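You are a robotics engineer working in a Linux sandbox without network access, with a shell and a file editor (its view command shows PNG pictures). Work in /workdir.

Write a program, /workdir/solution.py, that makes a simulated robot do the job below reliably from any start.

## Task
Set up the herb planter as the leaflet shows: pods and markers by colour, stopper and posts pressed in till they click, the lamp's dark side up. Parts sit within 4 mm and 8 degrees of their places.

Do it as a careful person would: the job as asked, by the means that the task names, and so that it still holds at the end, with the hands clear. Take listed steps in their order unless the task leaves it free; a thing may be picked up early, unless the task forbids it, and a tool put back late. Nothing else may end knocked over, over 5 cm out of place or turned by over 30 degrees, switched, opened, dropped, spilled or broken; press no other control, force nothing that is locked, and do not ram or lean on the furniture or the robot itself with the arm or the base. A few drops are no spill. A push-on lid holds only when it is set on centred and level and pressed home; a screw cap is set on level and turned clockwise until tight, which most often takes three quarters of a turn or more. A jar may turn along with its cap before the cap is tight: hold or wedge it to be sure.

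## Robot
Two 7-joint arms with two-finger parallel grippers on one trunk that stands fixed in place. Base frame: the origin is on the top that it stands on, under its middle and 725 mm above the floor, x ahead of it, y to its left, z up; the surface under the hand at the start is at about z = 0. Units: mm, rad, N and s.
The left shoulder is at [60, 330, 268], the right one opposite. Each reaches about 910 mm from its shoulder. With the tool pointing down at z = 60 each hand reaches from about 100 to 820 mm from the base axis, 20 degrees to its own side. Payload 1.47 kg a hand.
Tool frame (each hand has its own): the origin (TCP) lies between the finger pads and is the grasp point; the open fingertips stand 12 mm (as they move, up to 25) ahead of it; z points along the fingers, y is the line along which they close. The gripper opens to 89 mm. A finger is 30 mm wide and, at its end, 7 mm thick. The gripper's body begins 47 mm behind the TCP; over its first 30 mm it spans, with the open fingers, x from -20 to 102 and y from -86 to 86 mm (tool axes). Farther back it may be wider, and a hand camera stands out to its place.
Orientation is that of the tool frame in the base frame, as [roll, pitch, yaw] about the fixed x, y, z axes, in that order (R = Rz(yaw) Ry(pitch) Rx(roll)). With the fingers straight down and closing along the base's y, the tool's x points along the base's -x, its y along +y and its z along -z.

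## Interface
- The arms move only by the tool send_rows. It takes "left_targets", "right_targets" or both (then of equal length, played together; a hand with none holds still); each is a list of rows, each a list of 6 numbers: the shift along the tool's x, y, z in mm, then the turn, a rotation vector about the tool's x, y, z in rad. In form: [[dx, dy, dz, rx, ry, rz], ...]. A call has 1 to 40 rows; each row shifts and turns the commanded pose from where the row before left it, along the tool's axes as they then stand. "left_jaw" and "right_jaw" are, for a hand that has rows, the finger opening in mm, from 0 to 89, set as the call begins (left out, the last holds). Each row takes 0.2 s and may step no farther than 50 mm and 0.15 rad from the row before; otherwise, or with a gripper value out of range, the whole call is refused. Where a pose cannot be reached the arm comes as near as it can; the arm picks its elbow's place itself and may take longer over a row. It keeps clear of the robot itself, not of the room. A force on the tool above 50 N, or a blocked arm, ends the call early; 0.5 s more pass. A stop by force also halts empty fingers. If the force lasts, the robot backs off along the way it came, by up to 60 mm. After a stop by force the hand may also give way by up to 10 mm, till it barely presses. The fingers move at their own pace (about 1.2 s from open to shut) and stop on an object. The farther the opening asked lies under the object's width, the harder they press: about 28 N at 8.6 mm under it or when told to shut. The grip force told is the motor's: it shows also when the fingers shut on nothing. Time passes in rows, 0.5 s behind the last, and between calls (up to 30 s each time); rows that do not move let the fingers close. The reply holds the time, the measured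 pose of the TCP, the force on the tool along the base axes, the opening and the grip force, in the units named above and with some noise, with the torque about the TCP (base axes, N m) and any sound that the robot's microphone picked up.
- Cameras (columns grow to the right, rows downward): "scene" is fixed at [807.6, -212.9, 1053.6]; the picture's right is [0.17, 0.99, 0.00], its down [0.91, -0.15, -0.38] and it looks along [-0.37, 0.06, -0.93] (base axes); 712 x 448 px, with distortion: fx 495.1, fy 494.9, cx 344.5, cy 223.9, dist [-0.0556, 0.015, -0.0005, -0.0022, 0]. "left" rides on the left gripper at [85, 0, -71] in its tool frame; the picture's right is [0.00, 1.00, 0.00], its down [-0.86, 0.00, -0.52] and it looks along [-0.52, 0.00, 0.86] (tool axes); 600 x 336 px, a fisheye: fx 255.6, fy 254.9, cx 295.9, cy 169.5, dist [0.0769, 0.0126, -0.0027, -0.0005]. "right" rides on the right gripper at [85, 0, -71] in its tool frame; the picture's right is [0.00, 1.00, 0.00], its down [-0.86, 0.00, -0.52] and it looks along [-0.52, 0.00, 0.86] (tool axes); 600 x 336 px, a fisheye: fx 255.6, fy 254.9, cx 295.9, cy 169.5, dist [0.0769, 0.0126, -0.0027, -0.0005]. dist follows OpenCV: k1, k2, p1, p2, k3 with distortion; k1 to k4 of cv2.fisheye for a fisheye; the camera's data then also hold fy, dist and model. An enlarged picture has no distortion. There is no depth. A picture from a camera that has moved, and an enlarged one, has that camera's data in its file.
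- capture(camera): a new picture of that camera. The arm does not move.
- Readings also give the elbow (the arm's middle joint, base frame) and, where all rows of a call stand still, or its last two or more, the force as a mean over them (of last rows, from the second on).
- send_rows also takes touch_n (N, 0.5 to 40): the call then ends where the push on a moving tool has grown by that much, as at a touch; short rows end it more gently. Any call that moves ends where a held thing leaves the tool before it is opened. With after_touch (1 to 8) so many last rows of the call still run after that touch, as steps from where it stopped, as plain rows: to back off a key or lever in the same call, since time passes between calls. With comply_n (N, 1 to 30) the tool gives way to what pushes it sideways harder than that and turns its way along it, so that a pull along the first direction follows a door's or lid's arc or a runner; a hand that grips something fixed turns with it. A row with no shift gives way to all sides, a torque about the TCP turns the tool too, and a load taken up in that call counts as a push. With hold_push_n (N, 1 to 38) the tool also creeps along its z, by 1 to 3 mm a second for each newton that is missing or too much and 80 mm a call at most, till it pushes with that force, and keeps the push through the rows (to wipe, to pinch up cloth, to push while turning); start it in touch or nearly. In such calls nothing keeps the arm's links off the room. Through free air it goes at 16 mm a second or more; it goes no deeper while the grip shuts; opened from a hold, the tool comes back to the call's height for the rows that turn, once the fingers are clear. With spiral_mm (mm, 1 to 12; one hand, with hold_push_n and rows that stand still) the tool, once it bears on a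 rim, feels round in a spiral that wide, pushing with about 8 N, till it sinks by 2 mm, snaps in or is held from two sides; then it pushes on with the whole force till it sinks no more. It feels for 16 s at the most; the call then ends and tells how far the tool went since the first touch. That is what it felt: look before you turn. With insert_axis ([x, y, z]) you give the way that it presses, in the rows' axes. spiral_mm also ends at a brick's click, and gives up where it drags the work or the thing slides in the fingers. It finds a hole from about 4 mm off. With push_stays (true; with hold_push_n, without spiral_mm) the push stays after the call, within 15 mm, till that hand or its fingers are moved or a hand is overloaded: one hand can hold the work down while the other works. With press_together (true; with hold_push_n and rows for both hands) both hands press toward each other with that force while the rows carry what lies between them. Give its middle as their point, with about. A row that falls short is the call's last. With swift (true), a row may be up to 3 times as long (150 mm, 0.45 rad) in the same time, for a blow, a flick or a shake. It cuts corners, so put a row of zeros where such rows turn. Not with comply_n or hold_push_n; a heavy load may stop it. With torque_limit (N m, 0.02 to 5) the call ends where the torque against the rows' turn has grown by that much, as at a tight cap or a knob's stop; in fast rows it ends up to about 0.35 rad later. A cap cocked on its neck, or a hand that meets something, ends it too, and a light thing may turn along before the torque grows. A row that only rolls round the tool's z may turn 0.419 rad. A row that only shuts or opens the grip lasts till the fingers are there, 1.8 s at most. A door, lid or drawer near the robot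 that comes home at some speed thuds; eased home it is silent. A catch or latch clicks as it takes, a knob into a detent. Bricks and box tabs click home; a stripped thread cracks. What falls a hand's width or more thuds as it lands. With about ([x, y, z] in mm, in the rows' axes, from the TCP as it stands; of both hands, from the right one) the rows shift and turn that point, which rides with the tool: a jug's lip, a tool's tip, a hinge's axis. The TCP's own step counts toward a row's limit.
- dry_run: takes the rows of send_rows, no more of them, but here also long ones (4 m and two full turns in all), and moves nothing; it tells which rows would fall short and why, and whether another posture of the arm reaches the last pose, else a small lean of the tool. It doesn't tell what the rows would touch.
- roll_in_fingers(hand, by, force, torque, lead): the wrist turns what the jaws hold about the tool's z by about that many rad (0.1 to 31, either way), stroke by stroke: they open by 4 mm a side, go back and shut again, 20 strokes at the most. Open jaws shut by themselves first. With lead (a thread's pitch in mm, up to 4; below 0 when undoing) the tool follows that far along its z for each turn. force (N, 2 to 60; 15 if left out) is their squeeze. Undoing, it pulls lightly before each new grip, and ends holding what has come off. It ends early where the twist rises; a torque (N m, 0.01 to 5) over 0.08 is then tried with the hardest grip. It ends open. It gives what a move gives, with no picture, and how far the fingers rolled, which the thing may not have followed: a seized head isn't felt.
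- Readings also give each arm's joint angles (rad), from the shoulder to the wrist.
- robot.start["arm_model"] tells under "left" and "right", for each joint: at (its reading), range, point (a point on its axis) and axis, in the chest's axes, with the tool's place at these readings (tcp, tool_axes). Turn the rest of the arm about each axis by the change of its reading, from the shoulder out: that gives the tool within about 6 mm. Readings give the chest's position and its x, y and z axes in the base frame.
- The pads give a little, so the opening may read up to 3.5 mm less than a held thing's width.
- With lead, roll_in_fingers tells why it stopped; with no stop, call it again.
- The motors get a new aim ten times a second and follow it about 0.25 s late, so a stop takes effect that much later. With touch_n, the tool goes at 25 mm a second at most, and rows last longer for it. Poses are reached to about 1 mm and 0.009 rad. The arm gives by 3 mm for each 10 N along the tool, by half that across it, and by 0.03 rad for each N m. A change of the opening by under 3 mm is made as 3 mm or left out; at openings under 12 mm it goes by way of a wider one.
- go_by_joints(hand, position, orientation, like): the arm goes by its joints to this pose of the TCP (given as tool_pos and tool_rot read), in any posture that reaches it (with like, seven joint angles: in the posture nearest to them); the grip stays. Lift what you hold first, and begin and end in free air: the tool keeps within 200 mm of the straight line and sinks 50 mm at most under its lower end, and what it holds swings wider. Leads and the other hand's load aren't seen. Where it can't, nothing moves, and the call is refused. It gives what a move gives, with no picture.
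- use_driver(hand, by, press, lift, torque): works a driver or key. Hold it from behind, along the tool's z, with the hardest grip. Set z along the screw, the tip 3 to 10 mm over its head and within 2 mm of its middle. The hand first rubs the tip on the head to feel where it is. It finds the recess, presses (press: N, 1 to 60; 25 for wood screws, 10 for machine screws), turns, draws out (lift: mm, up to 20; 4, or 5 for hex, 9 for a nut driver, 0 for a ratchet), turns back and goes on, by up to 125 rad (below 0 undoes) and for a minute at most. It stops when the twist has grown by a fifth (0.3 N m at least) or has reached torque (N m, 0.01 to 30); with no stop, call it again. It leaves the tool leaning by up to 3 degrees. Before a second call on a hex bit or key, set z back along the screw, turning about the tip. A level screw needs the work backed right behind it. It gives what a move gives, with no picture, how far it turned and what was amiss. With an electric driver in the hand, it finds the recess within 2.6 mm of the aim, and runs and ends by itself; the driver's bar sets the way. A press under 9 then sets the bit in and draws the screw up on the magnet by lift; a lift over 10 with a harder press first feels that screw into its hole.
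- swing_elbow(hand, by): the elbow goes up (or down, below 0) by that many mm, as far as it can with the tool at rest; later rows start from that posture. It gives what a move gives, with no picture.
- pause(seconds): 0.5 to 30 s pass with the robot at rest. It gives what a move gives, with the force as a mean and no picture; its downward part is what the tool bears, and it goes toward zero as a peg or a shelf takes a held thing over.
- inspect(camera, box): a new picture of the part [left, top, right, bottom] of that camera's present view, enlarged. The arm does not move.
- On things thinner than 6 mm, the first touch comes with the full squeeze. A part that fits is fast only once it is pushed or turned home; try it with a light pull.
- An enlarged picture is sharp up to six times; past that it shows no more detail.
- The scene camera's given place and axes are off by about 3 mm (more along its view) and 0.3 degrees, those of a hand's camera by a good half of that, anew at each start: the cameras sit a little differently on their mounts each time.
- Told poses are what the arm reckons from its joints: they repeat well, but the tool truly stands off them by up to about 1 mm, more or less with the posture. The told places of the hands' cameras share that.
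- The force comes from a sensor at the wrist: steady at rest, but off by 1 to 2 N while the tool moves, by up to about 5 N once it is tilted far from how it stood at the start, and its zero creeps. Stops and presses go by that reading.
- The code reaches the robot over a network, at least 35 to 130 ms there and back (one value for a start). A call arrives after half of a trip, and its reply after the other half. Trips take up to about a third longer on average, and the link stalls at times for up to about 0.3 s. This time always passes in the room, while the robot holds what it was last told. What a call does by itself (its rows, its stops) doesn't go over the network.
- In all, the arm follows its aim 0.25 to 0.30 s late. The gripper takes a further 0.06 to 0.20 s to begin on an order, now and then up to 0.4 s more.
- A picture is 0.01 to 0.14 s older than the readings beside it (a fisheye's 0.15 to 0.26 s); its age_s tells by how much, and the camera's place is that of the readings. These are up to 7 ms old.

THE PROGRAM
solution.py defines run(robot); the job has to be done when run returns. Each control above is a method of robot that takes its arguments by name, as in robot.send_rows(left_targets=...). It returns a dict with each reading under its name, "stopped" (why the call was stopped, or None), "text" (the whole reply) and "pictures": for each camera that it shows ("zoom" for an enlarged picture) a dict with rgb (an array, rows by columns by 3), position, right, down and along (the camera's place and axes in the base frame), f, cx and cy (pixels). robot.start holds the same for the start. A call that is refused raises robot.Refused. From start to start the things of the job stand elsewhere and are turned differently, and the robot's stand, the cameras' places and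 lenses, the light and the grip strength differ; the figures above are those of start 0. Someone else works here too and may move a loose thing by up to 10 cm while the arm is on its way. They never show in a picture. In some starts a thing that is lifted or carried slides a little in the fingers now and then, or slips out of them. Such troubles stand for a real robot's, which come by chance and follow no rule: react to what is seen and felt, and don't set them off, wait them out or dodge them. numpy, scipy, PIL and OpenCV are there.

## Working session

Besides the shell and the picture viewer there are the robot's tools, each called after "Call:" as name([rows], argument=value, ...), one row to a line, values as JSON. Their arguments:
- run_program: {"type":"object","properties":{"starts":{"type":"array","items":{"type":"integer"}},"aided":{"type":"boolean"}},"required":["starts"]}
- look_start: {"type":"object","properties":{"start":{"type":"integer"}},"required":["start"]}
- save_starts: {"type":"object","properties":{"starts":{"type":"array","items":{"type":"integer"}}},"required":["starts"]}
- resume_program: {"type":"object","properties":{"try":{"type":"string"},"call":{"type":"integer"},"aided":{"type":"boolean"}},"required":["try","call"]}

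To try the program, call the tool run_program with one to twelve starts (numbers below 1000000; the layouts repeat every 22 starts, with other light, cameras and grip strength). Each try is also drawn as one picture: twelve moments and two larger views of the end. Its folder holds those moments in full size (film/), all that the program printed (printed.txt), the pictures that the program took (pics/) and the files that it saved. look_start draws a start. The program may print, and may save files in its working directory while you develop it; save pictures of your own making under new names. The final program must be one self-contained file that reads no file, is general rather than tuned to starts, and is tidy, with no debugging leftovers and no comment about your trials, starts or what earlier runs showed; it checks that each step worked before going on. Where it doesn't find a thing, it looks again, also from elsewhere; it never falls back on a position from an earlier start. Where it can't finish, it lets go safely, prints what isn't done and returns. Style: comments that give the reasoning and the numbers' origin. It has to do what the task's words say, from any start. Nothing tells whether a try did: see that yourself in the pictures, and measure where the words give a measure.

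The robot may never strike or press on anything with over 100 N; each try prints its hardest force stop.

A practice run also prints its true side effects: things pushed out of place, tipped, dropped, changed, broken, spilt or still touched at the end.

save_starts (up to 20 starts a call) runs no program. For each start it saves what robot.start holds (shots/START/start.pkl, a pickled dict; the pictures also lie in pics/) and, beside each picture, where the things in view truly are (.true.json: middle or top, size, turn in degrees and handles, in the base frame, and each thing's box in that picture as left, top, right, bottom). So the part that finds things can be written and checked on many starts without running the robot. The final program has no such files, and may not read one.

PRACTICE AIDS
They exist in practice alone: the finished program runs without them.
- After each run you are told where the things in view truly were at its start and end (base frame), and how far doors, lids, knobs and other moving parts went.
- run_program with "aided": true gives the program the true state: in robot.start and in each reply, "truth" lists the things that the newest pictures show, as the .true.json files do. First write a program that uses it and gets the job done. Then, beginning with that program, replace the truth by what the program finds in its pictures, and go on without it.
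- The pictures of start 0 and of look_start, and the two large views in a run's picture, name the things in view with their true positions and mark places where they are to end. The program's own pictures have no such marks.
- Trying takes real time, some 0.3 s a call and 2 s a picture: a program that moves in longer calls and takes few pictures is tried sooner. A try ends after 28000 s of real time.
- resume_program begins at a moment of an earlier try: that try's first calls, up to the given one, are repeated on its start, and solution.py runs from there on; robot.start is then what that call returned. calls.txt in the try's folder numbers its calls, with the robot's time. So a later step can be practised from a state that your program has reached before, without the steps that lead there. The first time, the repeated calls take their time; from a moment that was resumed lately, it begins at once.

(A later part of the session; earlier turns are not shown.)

```bash
cd /workdir && echo "== 3"; grep -v "ease\|calib\|POSTURE" runs/032_start3/log.txt | cut -c1-210 | head -20; echo "== 10"; grep -v "ease\|calib\|POSTURE\|planter\|grip\| last" runs/032_start10/log.txt | cut -c1-190 | head -70
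```

```text
== 3
54 59s survey post [394. 171. 79.] t0.0 [ 0.78 0.24 -0.93]
54 59s leaflet ['green', 'purple', 'red']
54 59s plan left 2.23 [407.5 281.34 94.37] [-0. -0.71 -0.71] 24 direct
60 79s measure green marker s0.77/85 moved [-1.07 -0.11 -0. ] T[ 0.4 0.9 -0. ] tilt 0/0 dyaw -0.2
64 84s last s0.82/35 [-0.34 -0.07 0.01]
65 86s grip 6.00 27.30 [-0.1 1.4 -0.3]
66 87s TRUTH MOVED green herb marker [406.0, 270.0, 52.0] -> [406.0, 271.0, 87.0] 0
67 91s TRUTH MOVED green herb marker [406.0, 271.0, 87.0] -> [513.0, 389.0, 36.0] 78
69 92s load s0.79/50 change 11.43 was T[-0.1 -0.2 -0.1] tilt 78/78 dyaw -177.8 now T[ 1.3 -1.2 -5. ] tilt 69/78 dyaw -178.2
70 97s TRUTH MOVED green herb marker [513.0, 389.0, 36.0] -> [406.0, 276.0, 97.0] 9
72 98s load s0.80/42 change 0.35 was T[ 0.6 -4.6 -0. ] tilt 0/9 dyaw -179.1 now T[ 0.7 -4.7 -0. ] tilt 0/9 dyaw -179.1
73 100s TRUTH MOVED green herb marker [406.0, 276.0, 97.0] -> [406.0, 276.0, 76.0] 9
74 101s TRUTH MOVED green herb marker [406.0, 276.0, 76.0] -> [406.0, 276.0, 73.0] 9
74 101s down 0.00 20.95 True [ 0.1 1.2 -0.6] T[ 0.5 -5. -0.1] tilt 0/9 dyaw -179.2
75 102s again down 21.47 True [ 0.2 1.5 -0.2]
77 120s >> the left tool went since the first touch: [10.7, 4.0, -2.9]
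77 120s TRUTH MOVED green herb marker [406.0, 276.0, 73.0] -> [415.0, 282.0, 52.0] 11
78 121s spiral 0.36 [ 0.1 1. -0.2] [ 6.68 -10.37 0.36]
81 124s TRUTH MOVED green herb marker [415.0, 282.0, 52.0] -> [412.0, 260.0, 15.0] 90
82 126s DROP on edge [406.38 270.86 52. ] [-0. 0. 1.]
== 10
55 61s survey post [396. 216. 79.] t0.0 [0.16 1.11 9.63]
55 61s leaflet ['green', 'purple', 'red']
55 61s plan left 2.07 [410.08 326.28 94.37] [-0.01 -0.71 -0.71] 24 direct
61 80s measure green marker s0.77/85 moved [-1.15 0.56 0. ] T[-0.2 0.5 -0. ] tilt 0/0 dyaw -0.3
67 87s TRUTH MOVED green herb marker [409.0, 316.0, 52.0] -> [408.0, 315.0, 86.0] 0
68 94s TRUTH MOVED green herb marker [408.0, 315.0, 86.0] -> [457.0, 434.0, 36.0] 78
70 95s load s0.76/22 change 1.08 was T[-1. 0.5 -0.1] tilt 78/78 dyaw -179.2 now T[-1.1 0.7 -0.6] tilt 77/78 dyaw -179.2
71 96s TRUTH MOVED green herb marker [457.0, 434.0, 36.0] -> [458.0, 434.0, 16.0] 79
73 99s TRUTH MOVED green herb marker [458.0, 434.0, 16.0] -> [458.0, 434.0, 12.0] 79
73 99s down 0.00 -0.05 True [-0.3 0.6 0.3] T[-1. 0.7 -0.7] tilt 78/79 dyaw -178.9
76 103s DROP on edge [457.1 434.65 11.4 ] [-0.98 0. 0.21]
88 106s again MISSED green herb marker [458.0, 434.0, 12.0]; post [396. 216. 79.] t0.0; missing green marker
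93 114s sweep [450. 420. 30.] post [396. 216. 79.] t0.0
93 114s ===== green marker
101 123s measure green marker s0.93/156 moved [-0. -0.83 0.58] T[-0.6 0.4 0.4] tilt 77/78 dyaw 179.5
101 123s plan left 1.56 [464.1 472.9 30.76] [-0.09 -0.53 -0.84] 24 direct
106 130s measure green marker s0.82/220 moved [0.04 0. 0.01] T[-0.6 0.4 0.4] tilt 77/78 dyaw 179.1
119 147s load s0.81/35 change 10.03 was T[0.6 0.4 0.4] tilt 0/0 dyaw -179.3 now T[ 0.5 -4.1 1. ] tilt 8/0 dyaw -179.3
122 150s load s0.83/44 change 0.28 was T[ 0.1 -3.5 -0.1] tilt 0/8 dyaw -179.8 now T[ 0.3 -3.6 -0. ] tilt 0/8 dyaw -179.8
125 153s down 0.00 31.74 True [-0.3 0.5 0.8] T[ 0.3 -3.9 -0.3] tilt 0/8 dyaw -179.7
126 154s again down 31.74 True [-0.2 0.4 0.6]
128 172s >> the left tool went since the first touch: [0.7, 0.2, -0.2]
131 175s spiral 31.49 [0.1 0.1 0.6] [ 0.33 -0.38 31.49]
135 179s TROUBLE the green marker does not go in
147 185s again green marker e5 tilt 37/45; post [396. 216. 79.] t0.0
147 185s ===== green marker
150 192s load s0.92/31 change 0.32 was T[ 0.6 -4.2 0.1] tilt 0/8 dyaw -179.6 now T[ 0.6 -4.4 0.1] tilt 0/8 dyaw -179.6
156 198s down 0.00 31.42 True [-0.5 0.5 0.7] T[ 0.7 -4.3 -0.4] tilt 0/9 dyaw -179.7
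157 200s again down 31.42 True [-0.7 0.3 0.5]
159 218s >> the left tool went since the first touch: [0.1, 0.8, -0.3]
164 222s spiral 31.07 [0. 0.1 1.8] [ 1.62 0.23 31.07]
168 226s TROUBLE the green marker does not go in
180 233s again green marker e5 tilt 37/46; post [396. 216. 79.] t0.0
180 233s ===== green marker
183 241s load s0.94/34 change 0.42 was T[-0.1 -4.6 -0.7] tilt 0/9 dyaw -179.3 now T[-0.1 -4.9 -0.8] tilt 0/9 dyaw -179.3
188 247s down 0.00 20.86 True [-0.2 0.4 1.1] T[ 0. -4.7 -0.1] tilt 0/9 dyaw -179.4
189 248s again down 20.66 True [-0.2 0.4 0.6]
191 254s >> the left tool went since the first touch: [-0.8, 2.2, -21.6]|stopped in row 2 (left hand): it sank and bears again, or is held from two sides; the commanded pose is now the measu
191 254s spiral -0.93 [-0.7 0.6 1.4] [ 2.96 1.1 -0.93]
207 275s measure green marker s0.44/80 moved [-11.41 -52.28 -6.59] T[-12.7 -5.8 -6.6] tilt 144/180 dyaw 172.7
207 275s shove 0.98 [-93.41 -35.7 0. ]
217 297s >> heard: thud
219 299s TROUBLE the green marker cannot be taken from where it was found
231 303s again post [396. 216. 79.] t0.0
231 303s ===== green marker
244 325s measure green marker s0.96/155 moved [-0.38 -0.39 0.63] T[-0.3 0.4 0.5] tilt 90/90 dyaw -179.7
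244 325s plan right 0.96 [337.76 264.55 38.21] [ 0. -0.01 -1. ] 24 STAGE
247 329s measure green marker s0.95/232 moved [-0.07 -0.07 0.06] T[-0.3 0.4 0.5] tilt 90/90 dyaw -179.7
256 345s load s0.95/57 change 0.22 was T[-0. -0.4 -0.1] tilt 90/90 dyaw 0.1 now T[-0.1 -0.2 -0.1] tilt 90/90 dyaw 0.1
261 350s down 0.00 0.47 True [-0.1 0.2 0.4] T[0.4 0.6 0.5] tilt 90/90 dyaw -0.1
274 366s measure green marker s0.94/155 moved [ 0.94 -0.38 0.7 ] T[-0.5 0.1 0.7] tilt 90/90 dyaw 179.8
274 366s plan right 2.48 [ 594.34 -446.2 30.36] [ 0. 0.71 -0.7 ] 50 direct
276 370s >> the right upper arm leant on something, up to 6 N
277 371s >> the right upper arm leant on something, up to 12 N
278 372s >> the right upper arm leant on something, up to 7 N
279 372s measure green marker s0.93/232 moved [ 0.07 -0.06 -0.07] T[-0.4 0.1 0.6] tilt 90/90 dyaw 179.8
280 374s >> the right upper arm leant on something, up to 9 N
291 391s load s0.94/67 change 1.22 was T[-0.4 -0.1 0. ] tilt 0/0 dyaw -179.6 now T[0.1 0.1 0.1] tilt 1/0 dyaw -179.6
297 400s down 0.00 0.07 True [-0.3 -0.2 0. ] T[0.7 0.5 0.3] tilt 0/1 dyaw -179.7
303 405s check s0.82/50 [ 0.21 -0.02 -0.07] 0.01 T[-0.2 -0.7 0.3] tilt 0/0 dyaw -179.4
303 405s plan left 2.03 [534.07 322.87 94.37] [-0.01 -0.71 -0.71] 24 direct
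310 418s measure purple marker s0.80/85 moved [-0.87 1.42 0. ] T[ 0. 0.9 -0. ] tilt 0/0 dyaw -0.5
319 428s TRUTH MOVED purple herb marker [533.0, 313.0, 52.0] -> [533.0, 312.0, 87.0] 0
320 434s TRUTH MOVED purple herb marker [533.0, 312.0, 87.0] -> [437.0, 434.0, 35.0] 78
322 435s load s0.82/42 change 2.73 was T[0.4 0.7 0.7] tilt 78/78 dyaw -179.4 now T[ 0.7 0.6 -0.6] tilt 76/78 dyaw -179.2
323 437s TRUTH MOVED purple herb marker [437.0, 434.0, 35.0] -> [436.0, 434.0, 17.0] 80
326 440s TRUTH MOVED purple herb marker [436.0, 434.0, 17.0] -> [436.0, 434.0, 12.0] 80
326 440s down 0.00 0.38 True [ 0.1 -0.4 1.1] T[ 0. 1.1 -0.2] tilt 78/80 dyaw -178.2
329 444s DROP on edge [437.11 435.21 11.4 ] [-0.98 0. 0.21]
341 448s again MISSED purple herb marker [436.0, 434.0, 12.0]; post [396. 216. 79.] t0.0; missing purple marker
```

```bash
cd /workdir && ls && ls src dev tmp && cat build.sh && wc -l src/*.py final_v1.py && ./build.sh final && diff final_v1.py solution.py
```

```text
__pycache__
build.sh
dev
final_v1.py
pics
runs
shots
solution.py
src
start0
tmp
dev:
base0.py
cam0.py
collect.py
drop.py
drop2.py
edge.py
wrap.py
x.py
x1.py
x2.py

src:
a_head.py
b_geometry.py
c_models.py
d_vision.py
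e_arm.py
f_planner.py
g_job.py

tmp:
a.png
a.txt
b.png
b.txt
b8.sh
body.py
d1.py
d10.py
d2.py
d3.py
d4.py
d5.py
d6.py
d7.py
d8.py
d9.py
e1.py
e10.py
e11.py
e12.py
e13.py
e14.py
e2.py
e3.py
e4.py
e5.py
e6.py
e7.py
e8.py
e9.py
ed.py
fix0.pkl
fix1.pkl
fix10.pkl
fix11.pkl
fix12.pkl
fix13.pkl
fix14.pkl
fix15.pkl
fix16.pkl
fix17.pkl
fix18.pkl
fix19.pkl
fix2.pkl
fix20.pkl
fix21.pkl
fix3.pkl
fix4.pkl
fix5.pkl
fix6.pkl
fix7.pkl
fix8.pkl
fix9.pkl
lib.py
m0.png
m12.png
m18.png
m6.png
mm.py
mont.py
nr.pkl
o.png
o1
o2
resume.py
seq.py
show.py
sol_025.py
src_010
src_024
st.py
t1.py
t2.py
t3.py
t4.py
t5.py
t6.py
t7.py
t7a.txt
t7b.txt
t8.py
t9.py
tab.py
tab2.py
u1.py
u10.py
u11.py
u12.py
u2.py
u3.py
u4.py
u5.py
u6.py
u7.py
u8.py
u9.py
#!/bin/bash
cd /workdir
if [ "$1" = final ]; then cat src/[a-z]_*.py | grep -v '#DEV' > solution.py; else cat src/[a-z]_*.py dev/wrap.py $1 > solution.py; fi
python3 -c "import solution" && wc -l solution.py
    18 src/a_head.py
   170 src/b_geometry.py
   198 src/c_models.py
   462 src/d_vision.py
   276 src/e_arm.py
   365 src/f_planner.py
   539 src/g_job.py
  1997 final_v1.py
  4025 total
2001 solution.py
342a343
> ON_EDGE = turn(np.arctan2(60, 13) * Y)  # a marker can also rest on its tip and a corner of its plate
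749c750,751
<         guesses = [guess for tilt in tilts for guess in self.guesses(kind, turn(tilt * X), views[0], pixels, others)]
---
>         turns = [turn(tilt * X) for tilt in tilts] + [ON_EDGE] * (kind in MARKERS.values())
>         guesses = [guess for R in turns for guess in self.guesses(kind, R, views[0], pixels, others)]
1193c1195
<     flat = lying and kind in MARKERS.values()
---
>     flat = kind in MARKERS.values() and abs(part.pose[2, 1]) > 0.7
1498c1500
<         self.misses = 0  # how often that part has not gone in
---
>         self.misses = []  # for each time that part has not gone in, the thing whose hole it missed
1575c1577
<         Of a part that lies, each of them should also show an end.
---
>         Each of them should also show an end of a round part, or the face of a marker.
1577c1579
<         views, axis = [], part.pose[:3, 2]
---
>         views, axis = [], part.pose[:3, 2 if part.kind.is_round else 1]
1809c1811
<         arm.load, arm.load_pose, part.shape, self.misses = part, error @ inverse(grip.tool), kind, 0
---
>         arm.load, arm.load_pose, part.shape, self.misses = part, error @ inverse(grip.tool), kind, []
1825c1827
<         found = find_in_fingers(kind, part.pose, backed(arm.tool, -12), view, was_pushed=self.misses > 0)
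---
>         found = find_in_fingers(kind, part.pose, backed(arm.tool, -12), view, was_pushed=bool(self.misses))
1840,1841c1842,1843
<             elsewhere = [*planner.stands(part), self.origin, *planner.rests(part, self.origin.pose[:3, :3])]
<             for seat in [wanted] * (self.misses < 2) + elsewhere:
---
>             seats = [wanted, *planner.stands(part), self.origin, *planner.rests(part, self.origin.pose[:3, :3])]
>             for seat in (seat for seat in seats if not seat.depth or self.misses.count(seat.on) < 2):
1898c1900
<             self.misses += 1
---
>             self.misses.append(seat.on)
1906a1909,1910
>             if not (seat.depth or part.kind.is_squat):  # without a holder it may fall over
>                 self.world.dropped.add(part.kind)
```

```bash
cd /workdir && cat src/g_job.py
```

```text
# ---------------------------------------------------------------------------------------- the job

ATTEMPTS = 9  # at each step


class Job:
    def __init__(self, robot):
        self.robot = robot
        self.arms = [Arm(robot, side) for side in ("left", "right")]
        self.scene_error = np.eye(4)
        self.world = self.planner = None
        self.steps = []
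        self.origin = None  # the seat from which the part in the hand was taken
        self.misses = []  # for each time that part has not gone in, the thing whose hole it missed

    # ---- pictures

    def scene_view(self, frame):
        picture = self.robot.inspect(camera="scene", box=[int(v) for v in frame])["pictures"]["zoom"]
        return View(picture, self.scene_error, sum((arm.solids(arm.joints, arm.tool) for arm in self.arms), Solids()))

    def whole_scene(self):
        height, width = np.shape(self.robot.start["pictures"]["scene"]["rgb"])[:2]
        return self.scene_view([0, 0, width - 1, height - 1])

    def scene_tiles(self):
        """Overlapping views, each about 600 mm wide, of the table within the arms' reach."""
        plain = View(self.robot.start["pictures"]["scene"], np.eye(4), Solids())
        places = self.world.work_area()
        pixels = plain.pixels(places[plain.border(places) > 0])
        whole = np.array(plain.image.shape[1::-1]) - 1
        size = whole * min(1.0, 600 / plain.pixel_size(self.world.planter.middle) / whole[0])
        overlap = 0.17 * size[0]
        last = np.clip(pixels.max(0) - size, 0, whole - size)
        first = np.minimum(pixels.min(0), last)
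        counts = np.ceil((last - first) / (size - overlap)).astype(int) + 1
        corners = np.array(list(itertools.product(*map(np.linspace, first, last, counts))))
        return [self.scene_view([*corner, *(corner + size)]) for corner in corners
                if (np.abs(pixels - corner - size / 2) < (size - overlap) / 2).all(1).any()]

    def hand_view(self, arm, points, settled=False):
        """An enlarged picture of the points from the arm's camera."""
        if not settled:  # the picture is up to 0.26 s older than the pose told with it
            arm.read(self.robot.pause(seconds=0.6))
        lens = self.robot.start["pictures"][arm.side]
        local = apply(inverse(arm.tool @ arm.camera), points)
        off_axis = np.arctan2(norm(local[:, :2], axis=1), local[:, 2])[:, None]
        pixels = lens["f"] * off_axis * (1 + lens["dist"][0] * off_axis ** 2) * unit(local[:, :2])
        # Beyond 200 pixels from the middle the fisheye's picture is stretched too much when it is flattened.
        pixels = np.clip(pixels, -200, 200) + [lens["cx"], lens["cy"]]
        pixels = np.clip(pixels, 12, np.array(np.shape(lens["rgb"])[1::-1]) - 13)
        frame = [int(v) for v in (*(pixels.min(0) - 12), *(pixels.max(0) + 12))]
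        picture = self.robot.inspect(camera=arm.side, box=frame)["pictures"]["zoom"]
        return View(picture, arm.mount_error, gripper(round(arm.opening))[0].moved(arm.tool))

    def close_up(self, arm, thing, margin, settled=False):
        points = apply(thing.pose, thing.shape.points[::5])
        return self.hand_view(arm, np.vstack([points + shift for shift in radial(around(6), margin)]), settled)

    # ---- moving about

    def go(self, arm, goal, opening=None):
        """Takes the hand to `goal` on a free path, after the other arm has gone to its rest."""
        for other in self.arms:
            if other is not arm and goal is not arm.rest:
                self.park(other)
        route = self.planner.route(arm, goal, opening or 0)
        if route is None and goal is not arm.rest:  # there may be no room here for the hand to turn
            self.park(arm)
            route = self.planner.route(arm, goal, opening or 0)
        if route is None:
            log('noroute', arm.side, arm.joints, arm.aim[:3, 3], goal[:3, 3], goal[:3, 2], arm.posture(goal)); pickle.dump((arm.side, arm.aim, goal, opening), open(f'noroute{SPY.n}.pkl', 'wb')); log('nr', views=[self.whole_scene()])  #DEV
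            raise Trouble(f"no free path for the {arm.side} hand")
        arm.travel(*route, opening)

    def park(self, arm):
        if arm.aim is not arm.rest:
            self.go(arm, arm.rest)

    def view_from_near(self, thing, margin, preference=lambda sight: 0.0):
        """Takes a free hand to where it sees the thing well, and returns its view; None if there is no such place."""
        choice = self.planner.viewpoint([arm for arm in self.arms if not arm.load], thing, preference)
        if not choice.arm:
            return None
        with self.planner.trying(choice):
            self.go(choice.arm, choice.tool, WIDE)
        return self.close_up(choice.arm, thing, margin)

    def views_from_two_sides(self, part):
        """One picture cannot tell a part's height; two can, if they are taken some 45 degrees apart.

        Each of them should also show an end of a round part, or the face of a marker.
        """
        views, axis = [], part.pose[:3, 2 if part.kind.is_round else 1]

        def preference(sight):
            alike = sum(max(0.0, 0.8 - angle(sight, view.eye - part.middle)) for view in views)
            return 3 * alike + 3 * max(0.0, 0.45 - abs(sight @ axis))

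        for _ in range(2):
            views += filter(None, [self.view_from_near(part, 25, preference)])
        return views

    def slanting_views(self, part):
        """Two views of a part on the planter, at right angles to each other: any lean shows in one of them."""
        views = []

        def preference(sight):
            alike = sum(abs(np.cos(heading(sight) - heading(view.eye - part.middle))) for view in views)
            return 3 * max(0.0, 0.75 - angle(sight, Z)) + 1.5 * alike ** 2

        for _ in range(2):
            view = self.view_from_near(part, 25, preference)
            if view is None:
                raise Trouble(f"no view of the {part.kind.name}")
            views.append(view)
        arm = next(arm for arm in self.arms if arm.aim is not arm.rest)
        self.measure_planter(arm)
        return views

    # ---- finding things

    def survey(self):
        """Finds everything, reads the leaflet, and learns how the cameras truly sit."""
        for arm in self.arms:  # nothing is known yet, so the hands first rise above whatever may stand there
            arm.move(shifted(arm.aim, max(0.0, arm.rest[2, 3] - arm.aim[2, 3]) * Z), step=48)
            here, rest = Step(arm.aim, arm.joints), Step(arm.rest, arm.posture(arm.rest))
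            arm.travel([here], arm.across(here, rest), [rest])
        world = find_world(self.whole_scene())
        if world is None:
            raise Trouble("the planter is not to be seen")
        self.world, self.planner = world, Planner(world, self.arms)
        for arm in self.arms:
            self.calibrate_hand(arm)
            self.park(arm)
        whole, *tiles = scene = [self.whole_scene(), *self.scene_tiles()]
        self.scene_error, _ = calibrate(scene, world.planter.pose, Solids(), [3, 3, 5] + [0.005] * 3,
                                        [0.3] * 3 + [0.001] * 3)
        for thing in (world.board, world.leaflet):
            thing.pose = Fit(thing.shape, thing.pose, scene, world.planter.solids, STANDING, reach=14).pose
        world.search(tiles)
        log('survey', report(self), self.scene_error[:3, 3], views=scene)  #DEV
        self.sweep(whole.eye)
        herbs = read_leaflet(world.leaflet, whole)
        if herbs is None:
            panel = Thing(PATCH, world.leaflet.pose @ pose([105, 48, 0]))
            herbs = read_leaflet(world.leaflet, self.view_from_near(panel, 0) or whole)
        log('leaflet', herbs)  #DEV
        if herbs is None:
            raise Trouble("the leaflet cannot be read")
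        self.planner.unseen = Solids()
        self.steps = leaflet_steps(world.planter, herbs)

    def calibrate_hand(self, arm):
        """Seen with the wrist at three rolls, the planter stays in one place only if the camera's place is right."""
        world, rolls, views = self.world, (-1.4, 0.0, 1.4), []
        choice = self.planner.viewpoint([arm], world.planter, rolls=rolls)
        if choice.arm:
            for roll in rolls:
                self.go(arm, choice.tool @ spin(roll), WIDE)
                views.append(self.close_up(arm, world.planter, 10))
            rough = Fit(PLANTER, world.planter.pose, views, Solids(), STANDING, reach=14).pose
            mount_error, T = calibrate(views, rough, world.solids(world.planter), [1.7] * 3 + [0.003] * 3, STANDING)
            shares = [Fit(PLANTER, T, [view], Solids(), UNMOVED).share for view in views]
            log('calib', arm.side, mount_error[:3, 3], np.array(shares), vs_truth(Thing(PLANTER, T)))  #DEV
            if min(shares) < 0.35:
                raise Trouble("the planter is not where it was seen")
            arm.mount_error, world.planter.pose = mount_error, T

    def look_again(self):
        """After trouble: finds out what the hands still hold and where everything is now."""
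        for arm in self.arms:
            if arm.load and not self.still_holds(arm):
                self.note_loss(arm)
        for arm in self.arms:
            self.park(arm)
        whole, tiles = self.whole_scene(), self.scene_tiles()
        self.world.update(whole, tiles, [arm.load for arm in self.arms])
        log('again', report(self), views=[whole, *tiles])  #DEV
        self.sweep(whole.eye)

    def note_loss(self, arm):
        """A part that has left the fingers may be anywhere; if it was over its seat, it may well have fallen in."""
        world, part, arm.load = self.world, arm.load, None
        world.dropped.add(part.kind)
        world.forget(part)
        arm.move(backed(arm.aim, 30), GRIPS[part.kind][0] + WIDER_TO_RELEASE)
        seat = next(seat for seat in self.steps if not seat.part)
        if norm((part.middle - seat.pose[:3, 3])[:2]) > 25:
            return
        fallen = Thing(part.kind, seat.pose)
        world.parts.append(fallen)
        views = self.slanting_views(fallen)
        found = self.find_in(seat, fallen, views)
        log('fallen', found, vs_truth(found), views=views)  #DEV
        if found.share > 0.66:  # the edges round an empty seat can account for half of a part's
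            fallen.seat, seat.part = seat, fallen
            return
        world.parts.remove(fallen)
        if part.kind.is_squat:
            found = find_perched(part.kind, fallen.middle + 25 * Z, views, world.solids())
            log('perched', found, vs_truth(found), views=views)  #DEV
            world.parts += [found] * (found.share > LIKELY and world.plausible(found))

    def sweep(self, scene_eye):
        """Seeks missing parts with the hand cameras: first where they were last and where the scene camera is blind."""
        world = self.world
        places = world.work_area()
        places = places[world.solids().distances(places).min(0) > 5]
        urge = np.exp(np.minimum(world.board.margin(places), 0) / 100)  # how likely a part is to be at each place
        urge *= 1 + 10 * world.solids().hide(places, scene_eye)
        for part in world.vanished[-1:]:
            urge += 30 * np.exp(-norm((places - part.middle)[:, :2], axis=1) / 80)
        neighbours = norm(places[:, None] - places, axis=2) < 80
        for _ in range(14):
            if not any(map(world.missing, KIT)):
                break
            best = np.argmax(neighbours @ urge)
            urge[neighbours[best]] *= 0.3
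            view = self.view_from_near(Thing(PATCH, pose(places[best] * [1, 1, 0])), 40)
            if view:
                world.search([view])
                log('sweep', places[best], report(self), views=[view])  #DEV
                urge[(view.border(places) > 40) & ~(world.solids() + view.robot_solids).hide(places, view.eye)] *= 0.2

    def measure(self, part, views):
        """Updates a loose part's pose from hand views of where it was last seen."""
        world, kind, others = self.world, part.kind, self.world.solids(part)
        steps = np.arange(-30, 31, kind.grain)
        pixels = views[0].pixels(apply(part.pose, kind.spot) + np.array(list(itertools.product(steps, steps, [0]))))
        found = world.anyhow(kind, views, pixels, others)
        if len(views) > 1 and kind in world.dropped:  # it may have come to rest on anything
            anywhere = best_fit(kind, [(0, part.pose), (0, found.pose)], views, others, FREE)
            found = anywhere if anywhere.merit > found.merit + 0.1 * found.samples else found
        log('measure', kind.name, found, 'moved', found.middle - part.middle, vs_truth(found), views=views)  #DEV
        if found.share < DOUBTFUL:
            world.forget(part)
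            raise Trouble(f"the {kind.name} is no longer where it was")
        turned = found.pose[:3, 0] @ part.pose[:3, 0] < 0  # its outline is the same from both sides
        part.shape, part.pose = found.shape, found.pose @ spin(turned * np.pi)

    def measure_planter(self, arm):
        """The planter is light, and each part that goes in may shift it a little."""
        planter = self.world.planter
        views = [self.close_up(arm, planter, 5, settled=True)]
        found = Fit(PLANTER, planter.pose, views, self.world.solids(planter), UNMOVED)
        log('planter', found, found.middle - planter.middle, vs_truth(found), views=views)  #DEV
        if found.samples >= 20:
            if found.share < LIKELY:
                raise Trouble("the planter is no longer where it was")
            self.world.move_planter(found.pose)

    # ---- taking a part

    def fetch(self, seat):
        """Picks up a part for the seat. Returns the arm that has it and the seat to take it to."""
        world, studied = self.world, {}
        parts = [part for part in world.parts if part.kind is seat.kind and not part.seat]
        parts = [part for part in parts if norm((part.middle - seat.pose[:3, 3])[:2]) < 45] or parts  # in the way
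        if not parts:
            raise Trouble(f"no {seat.kind.name} is to be found")

        def needs_study(part):
            return part not in studied and (part.tilt > 0.02 or part.kind in world.dropped)

        part = min(parts, key=lambda part: part.tilt)
        for _ in range(7):
            if needs_study(part):
                studied[part] = self.views_from_two_sides(part)
                if studied[part]:
                    self.measure(part, studied[part])
            choice = self.planner.next_move(parts, seat)
            if not choice.arm:
                if part.shape is part.kind:
                    self.shove(part)
                raise Trouble(f"the {seat.kind.name} cannot be taken from where it was found")
            arm, (part, target, grip, opening) = choice.arm, choice.detail
            log('plan', arm.side, choice.cost, choice.tool[:3, 3], choice.tool[:3, 2], opening, 'direct' if target is seat else 'STAGE')  #DEV
            if needs_study(part):
                continue
            with self.planner.trying(choice):
                self.go(arm, backed(choice.tool, STAND_OFF), opening)
                planned = Thing(part.shape, part.pose)
                self.measure(part, [self.close_up(arm, part, 25), *studied.get(part, [])])
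                change = rotvec(part.pose[:3, :3] @ planned.pose[:3, :3].T)
                if part.kind.is_round:
                    change = swing(planned.pose[:3, 2], part.pose[:3, 2])
                if norm(part.middle - planned.middle) < 5 and norm(change) < 0.12:  # else the grasp is planned anew
                    self.grasp(arm, part, grip, pose(part.middle, turn(change)) @ shifted(choice.tool, -planned.middle))
                    return arm, target
        raise Trouble(f"the {seat.kind.name} does not stay in its place")

    def shove(self, part):
        """Pushes a part out of a gap with the shut fingers. It may turn or roll, so it has to be sought anew."""
        choice = self.planner.shove(part)
        log('shove', choice.cost, choice.detail)  #DEV
        if choice.arm:
            arm = choice.arm
            self.planner.failed.append(choice)  # should it be needed again, it has not worked
            self.go(arm, shifted(choice.tool, STAND_OFF * Z), 0)
            arm.set_fingers(0)
            if not arm.move(choice.tool, touch_n=5)["stopped"]:
                arm.move(shifted(choice.tool, choice.detail), touch_n=5)
                part.pose = shifted(part.pose, arm.tool[:3, 3] - choice.tool[:3, 3])
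                self.world.forget(part)
                arm.move(shifted(arm.aim, -6 * unit(choice.detail)))
            arm.move(shifted(arm.aim, STAND_OFF * Z), step=20)

    def grasp(self, arm, part, grip, tool):
        world, kind, width = self.world, part.kind, grip.width

        def give_up(reason):
            arm.move(backed(tool, STAND_OFF), step=20)
            raise Trouble(reason)

        arm.move(backed(tool, 45))
        if arm.move(tool, touch_n=7)["stopped"]:
            give_up(f"the fingers met something beside the {kind.name}")
        arm.settle(tool, [10 * Z])
        view = self.close_up(arm, part, 10)
        last_look = Fit(part.shape, part.pose, [view], world.solids(part), UNMOVED)
        log('last', last_look, last_look.middle - part.middle, views=[view])  #DEV
        if last_look.share < 0.25 and last_look.samples >= 24:
            give_up(f"the {kind.name} is not between the fingers")
        arm.set_fingers(max(0, width - 12))  # 8.6 mm under its width give the full squeeze
        log('grip', arm.opening, arm.squeeze, arm.force)  #DEV
        if not -4.5 < arm.opening - width < 2:
            arm.set_fingers(width + WIDER_TO_RELEASE)
            give_up(f"the fingers did not close on the {kind.name}")
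        shift = self.planner.way_out(part)
        in_holder = part.shape is not kind
        depth = RING_TOP if in_holder and kind is not LAMP else 0.0
        self.origin = Seat(kind, world.board, inverse(world.board.pose) @ part.pose, depth)
        if in_holder:
            world.empty_holders.append(self.origin)
        # The pads centre the part and turn it square to themselves, which undoes some of the hand's error.
        error = inverse(arm.tool) @ tool
        error = pose(error[:3, 3] * [1, 0, 1], turn(rotvec(error[:3, :3]) * Y))
        arm.load, arm.load_pose, part.shape, self.misses = part, error @ inverse(grip.tool), kind, []
        if shift.any():
            arm.move(shifted(tool, shift + 0.7 * Z), step=6)
        if arm.move(shifted(tool, shift + 35 * Z), step=12)["stopped"]:
            raise Trouble(f"the {kind.name} did not come up")

    def still_holds(self, arm):
        arm.read(self.robot.pause(seconds=0.6))
        return arm.squeeze > 8 and arm.opening > 1.5

    def measure_load(self, arm):
        """Updates the pose of the part in the fingers, and tells whether it has slid."""
        part, kind = arm.load, arm.load.kind
        if not self.still_holds(arm):
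            raise Trouble(f"the {kind.name} has slipped out")
        view = self.close_up(arm, part, 20, settled=True)
        found = find_in_fingers(kind, part.pose, backed(arm.tool, -12), view, was_pushed=bool(self.misses))
        change = norm(apply(found.pose, kind.points) - apply(part.pose, kind.points), axis=1).max()
        log('load', found, 'change', change, 'was', vs_truth(part), 'now', vs_truth(found), views=[view])  #DEV
        part.pose, arm.load_pose = found.pose, inverse(arm.tool) @ found.pose
        return change > 4

    # ---- putting it in

    def carry(self, arm, wanted):
        """Brings the part over the wanted seat or, if it does not go in as it is held, over a free spot.

        Returns that seat and the part's pose in it at which to let go.
        """
        part, planner = arm.load, self.planner
        for _ in range(3):
            grip = Grip(inverse(arm.load_pose), round(arm.opening))
            seats = [wanted, *planner.stands(part), self.origin, *planner.rests(part, self.origin.pose[:3, :3])]
            for seat in (seat for seat in seats if not seat.depth or self.misses.count(seat.on) < 2):
                choice = planner.place(arm, grip, seat, planner.obstacles(arm))
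                if choice.arm:
                    break
            else:
                raise Trouble(f"no way to put the {part.kind.name} down")
            with planner.trying(choice):
                self.go(arm, shifted(choice.tool, (seat.depth + OVER_SEAT - choice.detail[2, 3]) * Z))
            if not self.measure_load(arm):
                break
        return seat, choice.detail

    def insert(self, arm, seat, end):
        """Lowers the part into the seat by feel, till it has the pose `end` there, and lets go."""
        part, clicks, width = arm.load, arm.clicks, round(arm.opening)

        def tool_at(height):
            return shifted(seat.pose @ end @ inverse(arm.load_pose), (height - end[2, 3]) * Z)

        def height():
            return part.pose[2, 3] - seat.pose[2, 3]

        def line_up(height):
            arm.move(tool_at(height), step=10)
            arm.settle(tool_at(height), apply(arm.load_pose, np.outer([-0.45, 0.45], part.kind.size * X)))

        def lower():
            """Down to where a sliding part is let go, else till it bears, even if it has risen in the fingers."""
            way = (end[2, 3] or -18) - height()
            return arm.move(shifted(arm.aim, way * Z), step=3, touch_n=7 if seat.depth else 3)["stopped"]

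        def caught():
            """A part that bears when it is over half way in is home, and has only slid in the fingers."""
            return height() > max(0.45 * seat.depth or 8, end[2, 3] + 2.5)

        on_planter = seat.on is self.world.planter
        if on_planter:
            self.measure_planter(arm)
        line_up(seat.depth + 5)
        bears = lower()
        log('down', end[2, 3], height(), bears is not None, arm.force, vs_truth(part))  #DEV
        if caught():  # it may only have grazed a rim
            bears = lower()
            log('again down', height(), bears is not None, arm.force)  #DEV
        for _ in range(1 + (part.kind is DOME)):  # a dome can catch twice, on the pod and on the basket
            if seat.depth and caught() and self.still_holds(arm):
                arm.feel_for_hole()
                log('spiral', height(), arm.force, (inverse(seat.pose) @ part.pose)[:3, 3])  #DEV
                if part.kind is DOME and not caught():  # let go off centre, it tips into the well
                    line_up(4)
                bears = lower()
        try:
            if self.still_holds(arm):
                if on_planter:
                    self.measure_planter(arm)
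                if not (bears or end[2, 3]) or caught() and height() > seat.depth - 11:
                    raise Trouble(f"the {part.kind.name} does not go in")
                if seat.clicks and arm.clicks == clicks:
                    arm.press_till_click()
                    log('press', height(), arm.force, vs_truth(part))  #DEV
        except Trouble:
            self.misses.append(seat.on)
            arm.move(tool_at(seat.depth + OVER_SEAT), step=10)
            raise
        seat.awaits_click = seat.clicks and arm.clicks == clicks
        arm.load, part.pose = None, seat.pose
        if on_planter:
            part.seat, seat.part = seat, part
        else:
            self.planner.used_rests.append(seat.pose)
            if not (seat.depth or part.kind.is_squat):  # without a holder it may fall over
                self.world.dropped.add(part.kind)
        arm.set_fingers(width + WIDER_TO_RELEASE)
        arm.move(backed(arm.aim, STAND_OFF), step=20)

    def press(self, seat):
        """Presses on the part in the seat with shut fingers: till it clicks, or just lightly to free a jam.

        Tells whether its top was found as low as it should be.
        """
        choice = self.planner.press(seat)
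        if not choice.arm:
            raise Trouble(f"no way to press the {seat.kind.name}")
        arm, clicks = choice.arm, choice.arm.clicks
        with self.planner.trying(choice):
            self.go(arm, shifted(choice.tool, (seat.depth + 10) * Z), 0)
            arm.set_fingers(0)
            arm.move(shifted(choice.tool, -3 * Z), step=3, touch_n=6)
            low_enough = apart(arm.tool, choice.tool) < 4
            if seat.awaits_click and low_enough and arm.clicks == clicks:
                arm.press_till_click()
            log('fingerpress', arm.tool[2, 3] - choice.tool[2, 3], arm.force)  #DEV
            arm.move(shifted(choice.tool, STAND_OFF * Z), step=20)
        seat.awaits_click &= arm.clicks == clicks
        return low_enough

    def find_in(self, seat, part, views):
        under = [other for other in self.world.parts if part.kind is DOME and norm(other.middle - part.middle) < 35]
        return find_in_seat(part.kind, seat.pose, views, self.world.solids(part, *under))

    def sits_right(self, seat, views):
        """Whether the views show the part home, with a margin to the 4 mm and 8 degrees that are allowed."""
        part = seat.part
        found = self.find_in(seat, part, views)
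        off = inverse(seat.pose) @ found.pose
        turned = angle(off[:3, 2], Z) if part.kind.is_round else norm(rotvec(off[:3, :3]))
        log('check', found, off[:3, 3], turned, vs_truth(Thing(part.kind, seat.pose)), views=views)  #DEV
        right = found.share > DOUBTFUL and norm(off[:3, 3]) < 3.2 and turned < 0.1
        part.pose = seat.pose if right else found.pose
        return right

    def fill(self, seat):
        """Does one step of the leaflet, and checks it."""
        log('=====', seat.kind.name)  #DEV
        for _ in range(4):  # the part may have to be put down and taken anew on the way
            if not seat.part:
                holding = [(arm, seat) for arm in self.arms if arm.load]
                arm, target = holding[0] if holding else self.fetch(seat)
                self.insert(arm, *self.carry(arm, target))
                one_look_tells = seat.part and not seat.awaits_click and seat.kind is not DOME  # a dome is too faint
                if one_look_tells and self.sits_right(seat, [self.close_up(arm, seat.part, 15)]):
                    return
        part = seat.part
        if not part:
            raise Trouble(f"the {seat.kind.name} cannot be held so that it goes in")
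        right = self.sits_right(seat, self.slanting_views(part))
        if seat.awaits_click or part.pose[2, 3] > seat.pose[2, 3] + 2:
            low_enough = self.press(seat)
            right = self.sits_right(seat, self.slanting_views(part)) and low_enough
        if seat.clicks and not seat.awaits_click:  # what has clicked is home, and a pull would lift the planter
            part.pose = seat.pose
        elif not right:  # it is taken up again like any loose part
            part.seat = seat.part = None
            self.world.dropped.add(part.kind)
            raise Trouble(f"the {part.kind.name} does not sit right")
        elif seat.awaits_click:
            raise Trouble(f"the {part.kind.name} has not clicked")

    def withdraw(self):
        """Puts back what a hand still holds, and takes the hands away."""
        for arm in self.arms:
            if arm.load and self.still_holds(arm):
                self.insert(arm, *self.carry(arm, self.origin))
            self.park(arm)

    def insist(self, step, *arguments):
        """Runs a step, after trouble again with a new look round; tells whether it came to its end."""
        for attempt in range(ATTEMPTS):
            try:
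                if attempt and self.steps:
                    self.look_again()
                step(*arguments)
                return True
            except (Trouble, self.robot.Refused, ValueError) as trouble:  # the last: a view with nothing to fit
                print(f"Setback: {trouble}.")
                if isinstance(trouble, ValueError): import traceback; log('CRASH', traceback.format_exc())  #DEV
                log('TROUBLE', trouble)  #DEV
        return False


def run(robot):
    job = Job(robot)
    if not job.insist(job.survey):
        print("Not done: all steps, as the things could not be made out.")
        return
    left = list(itertools.dropwhile(lambda seat: job.insist(job.fill, seat), job.steps))
    job.insist(job.withdraw)
    print(f"Not done: {', '.join(seat.kind.name for seat in left)}." if left else "The planter is set up.")
```

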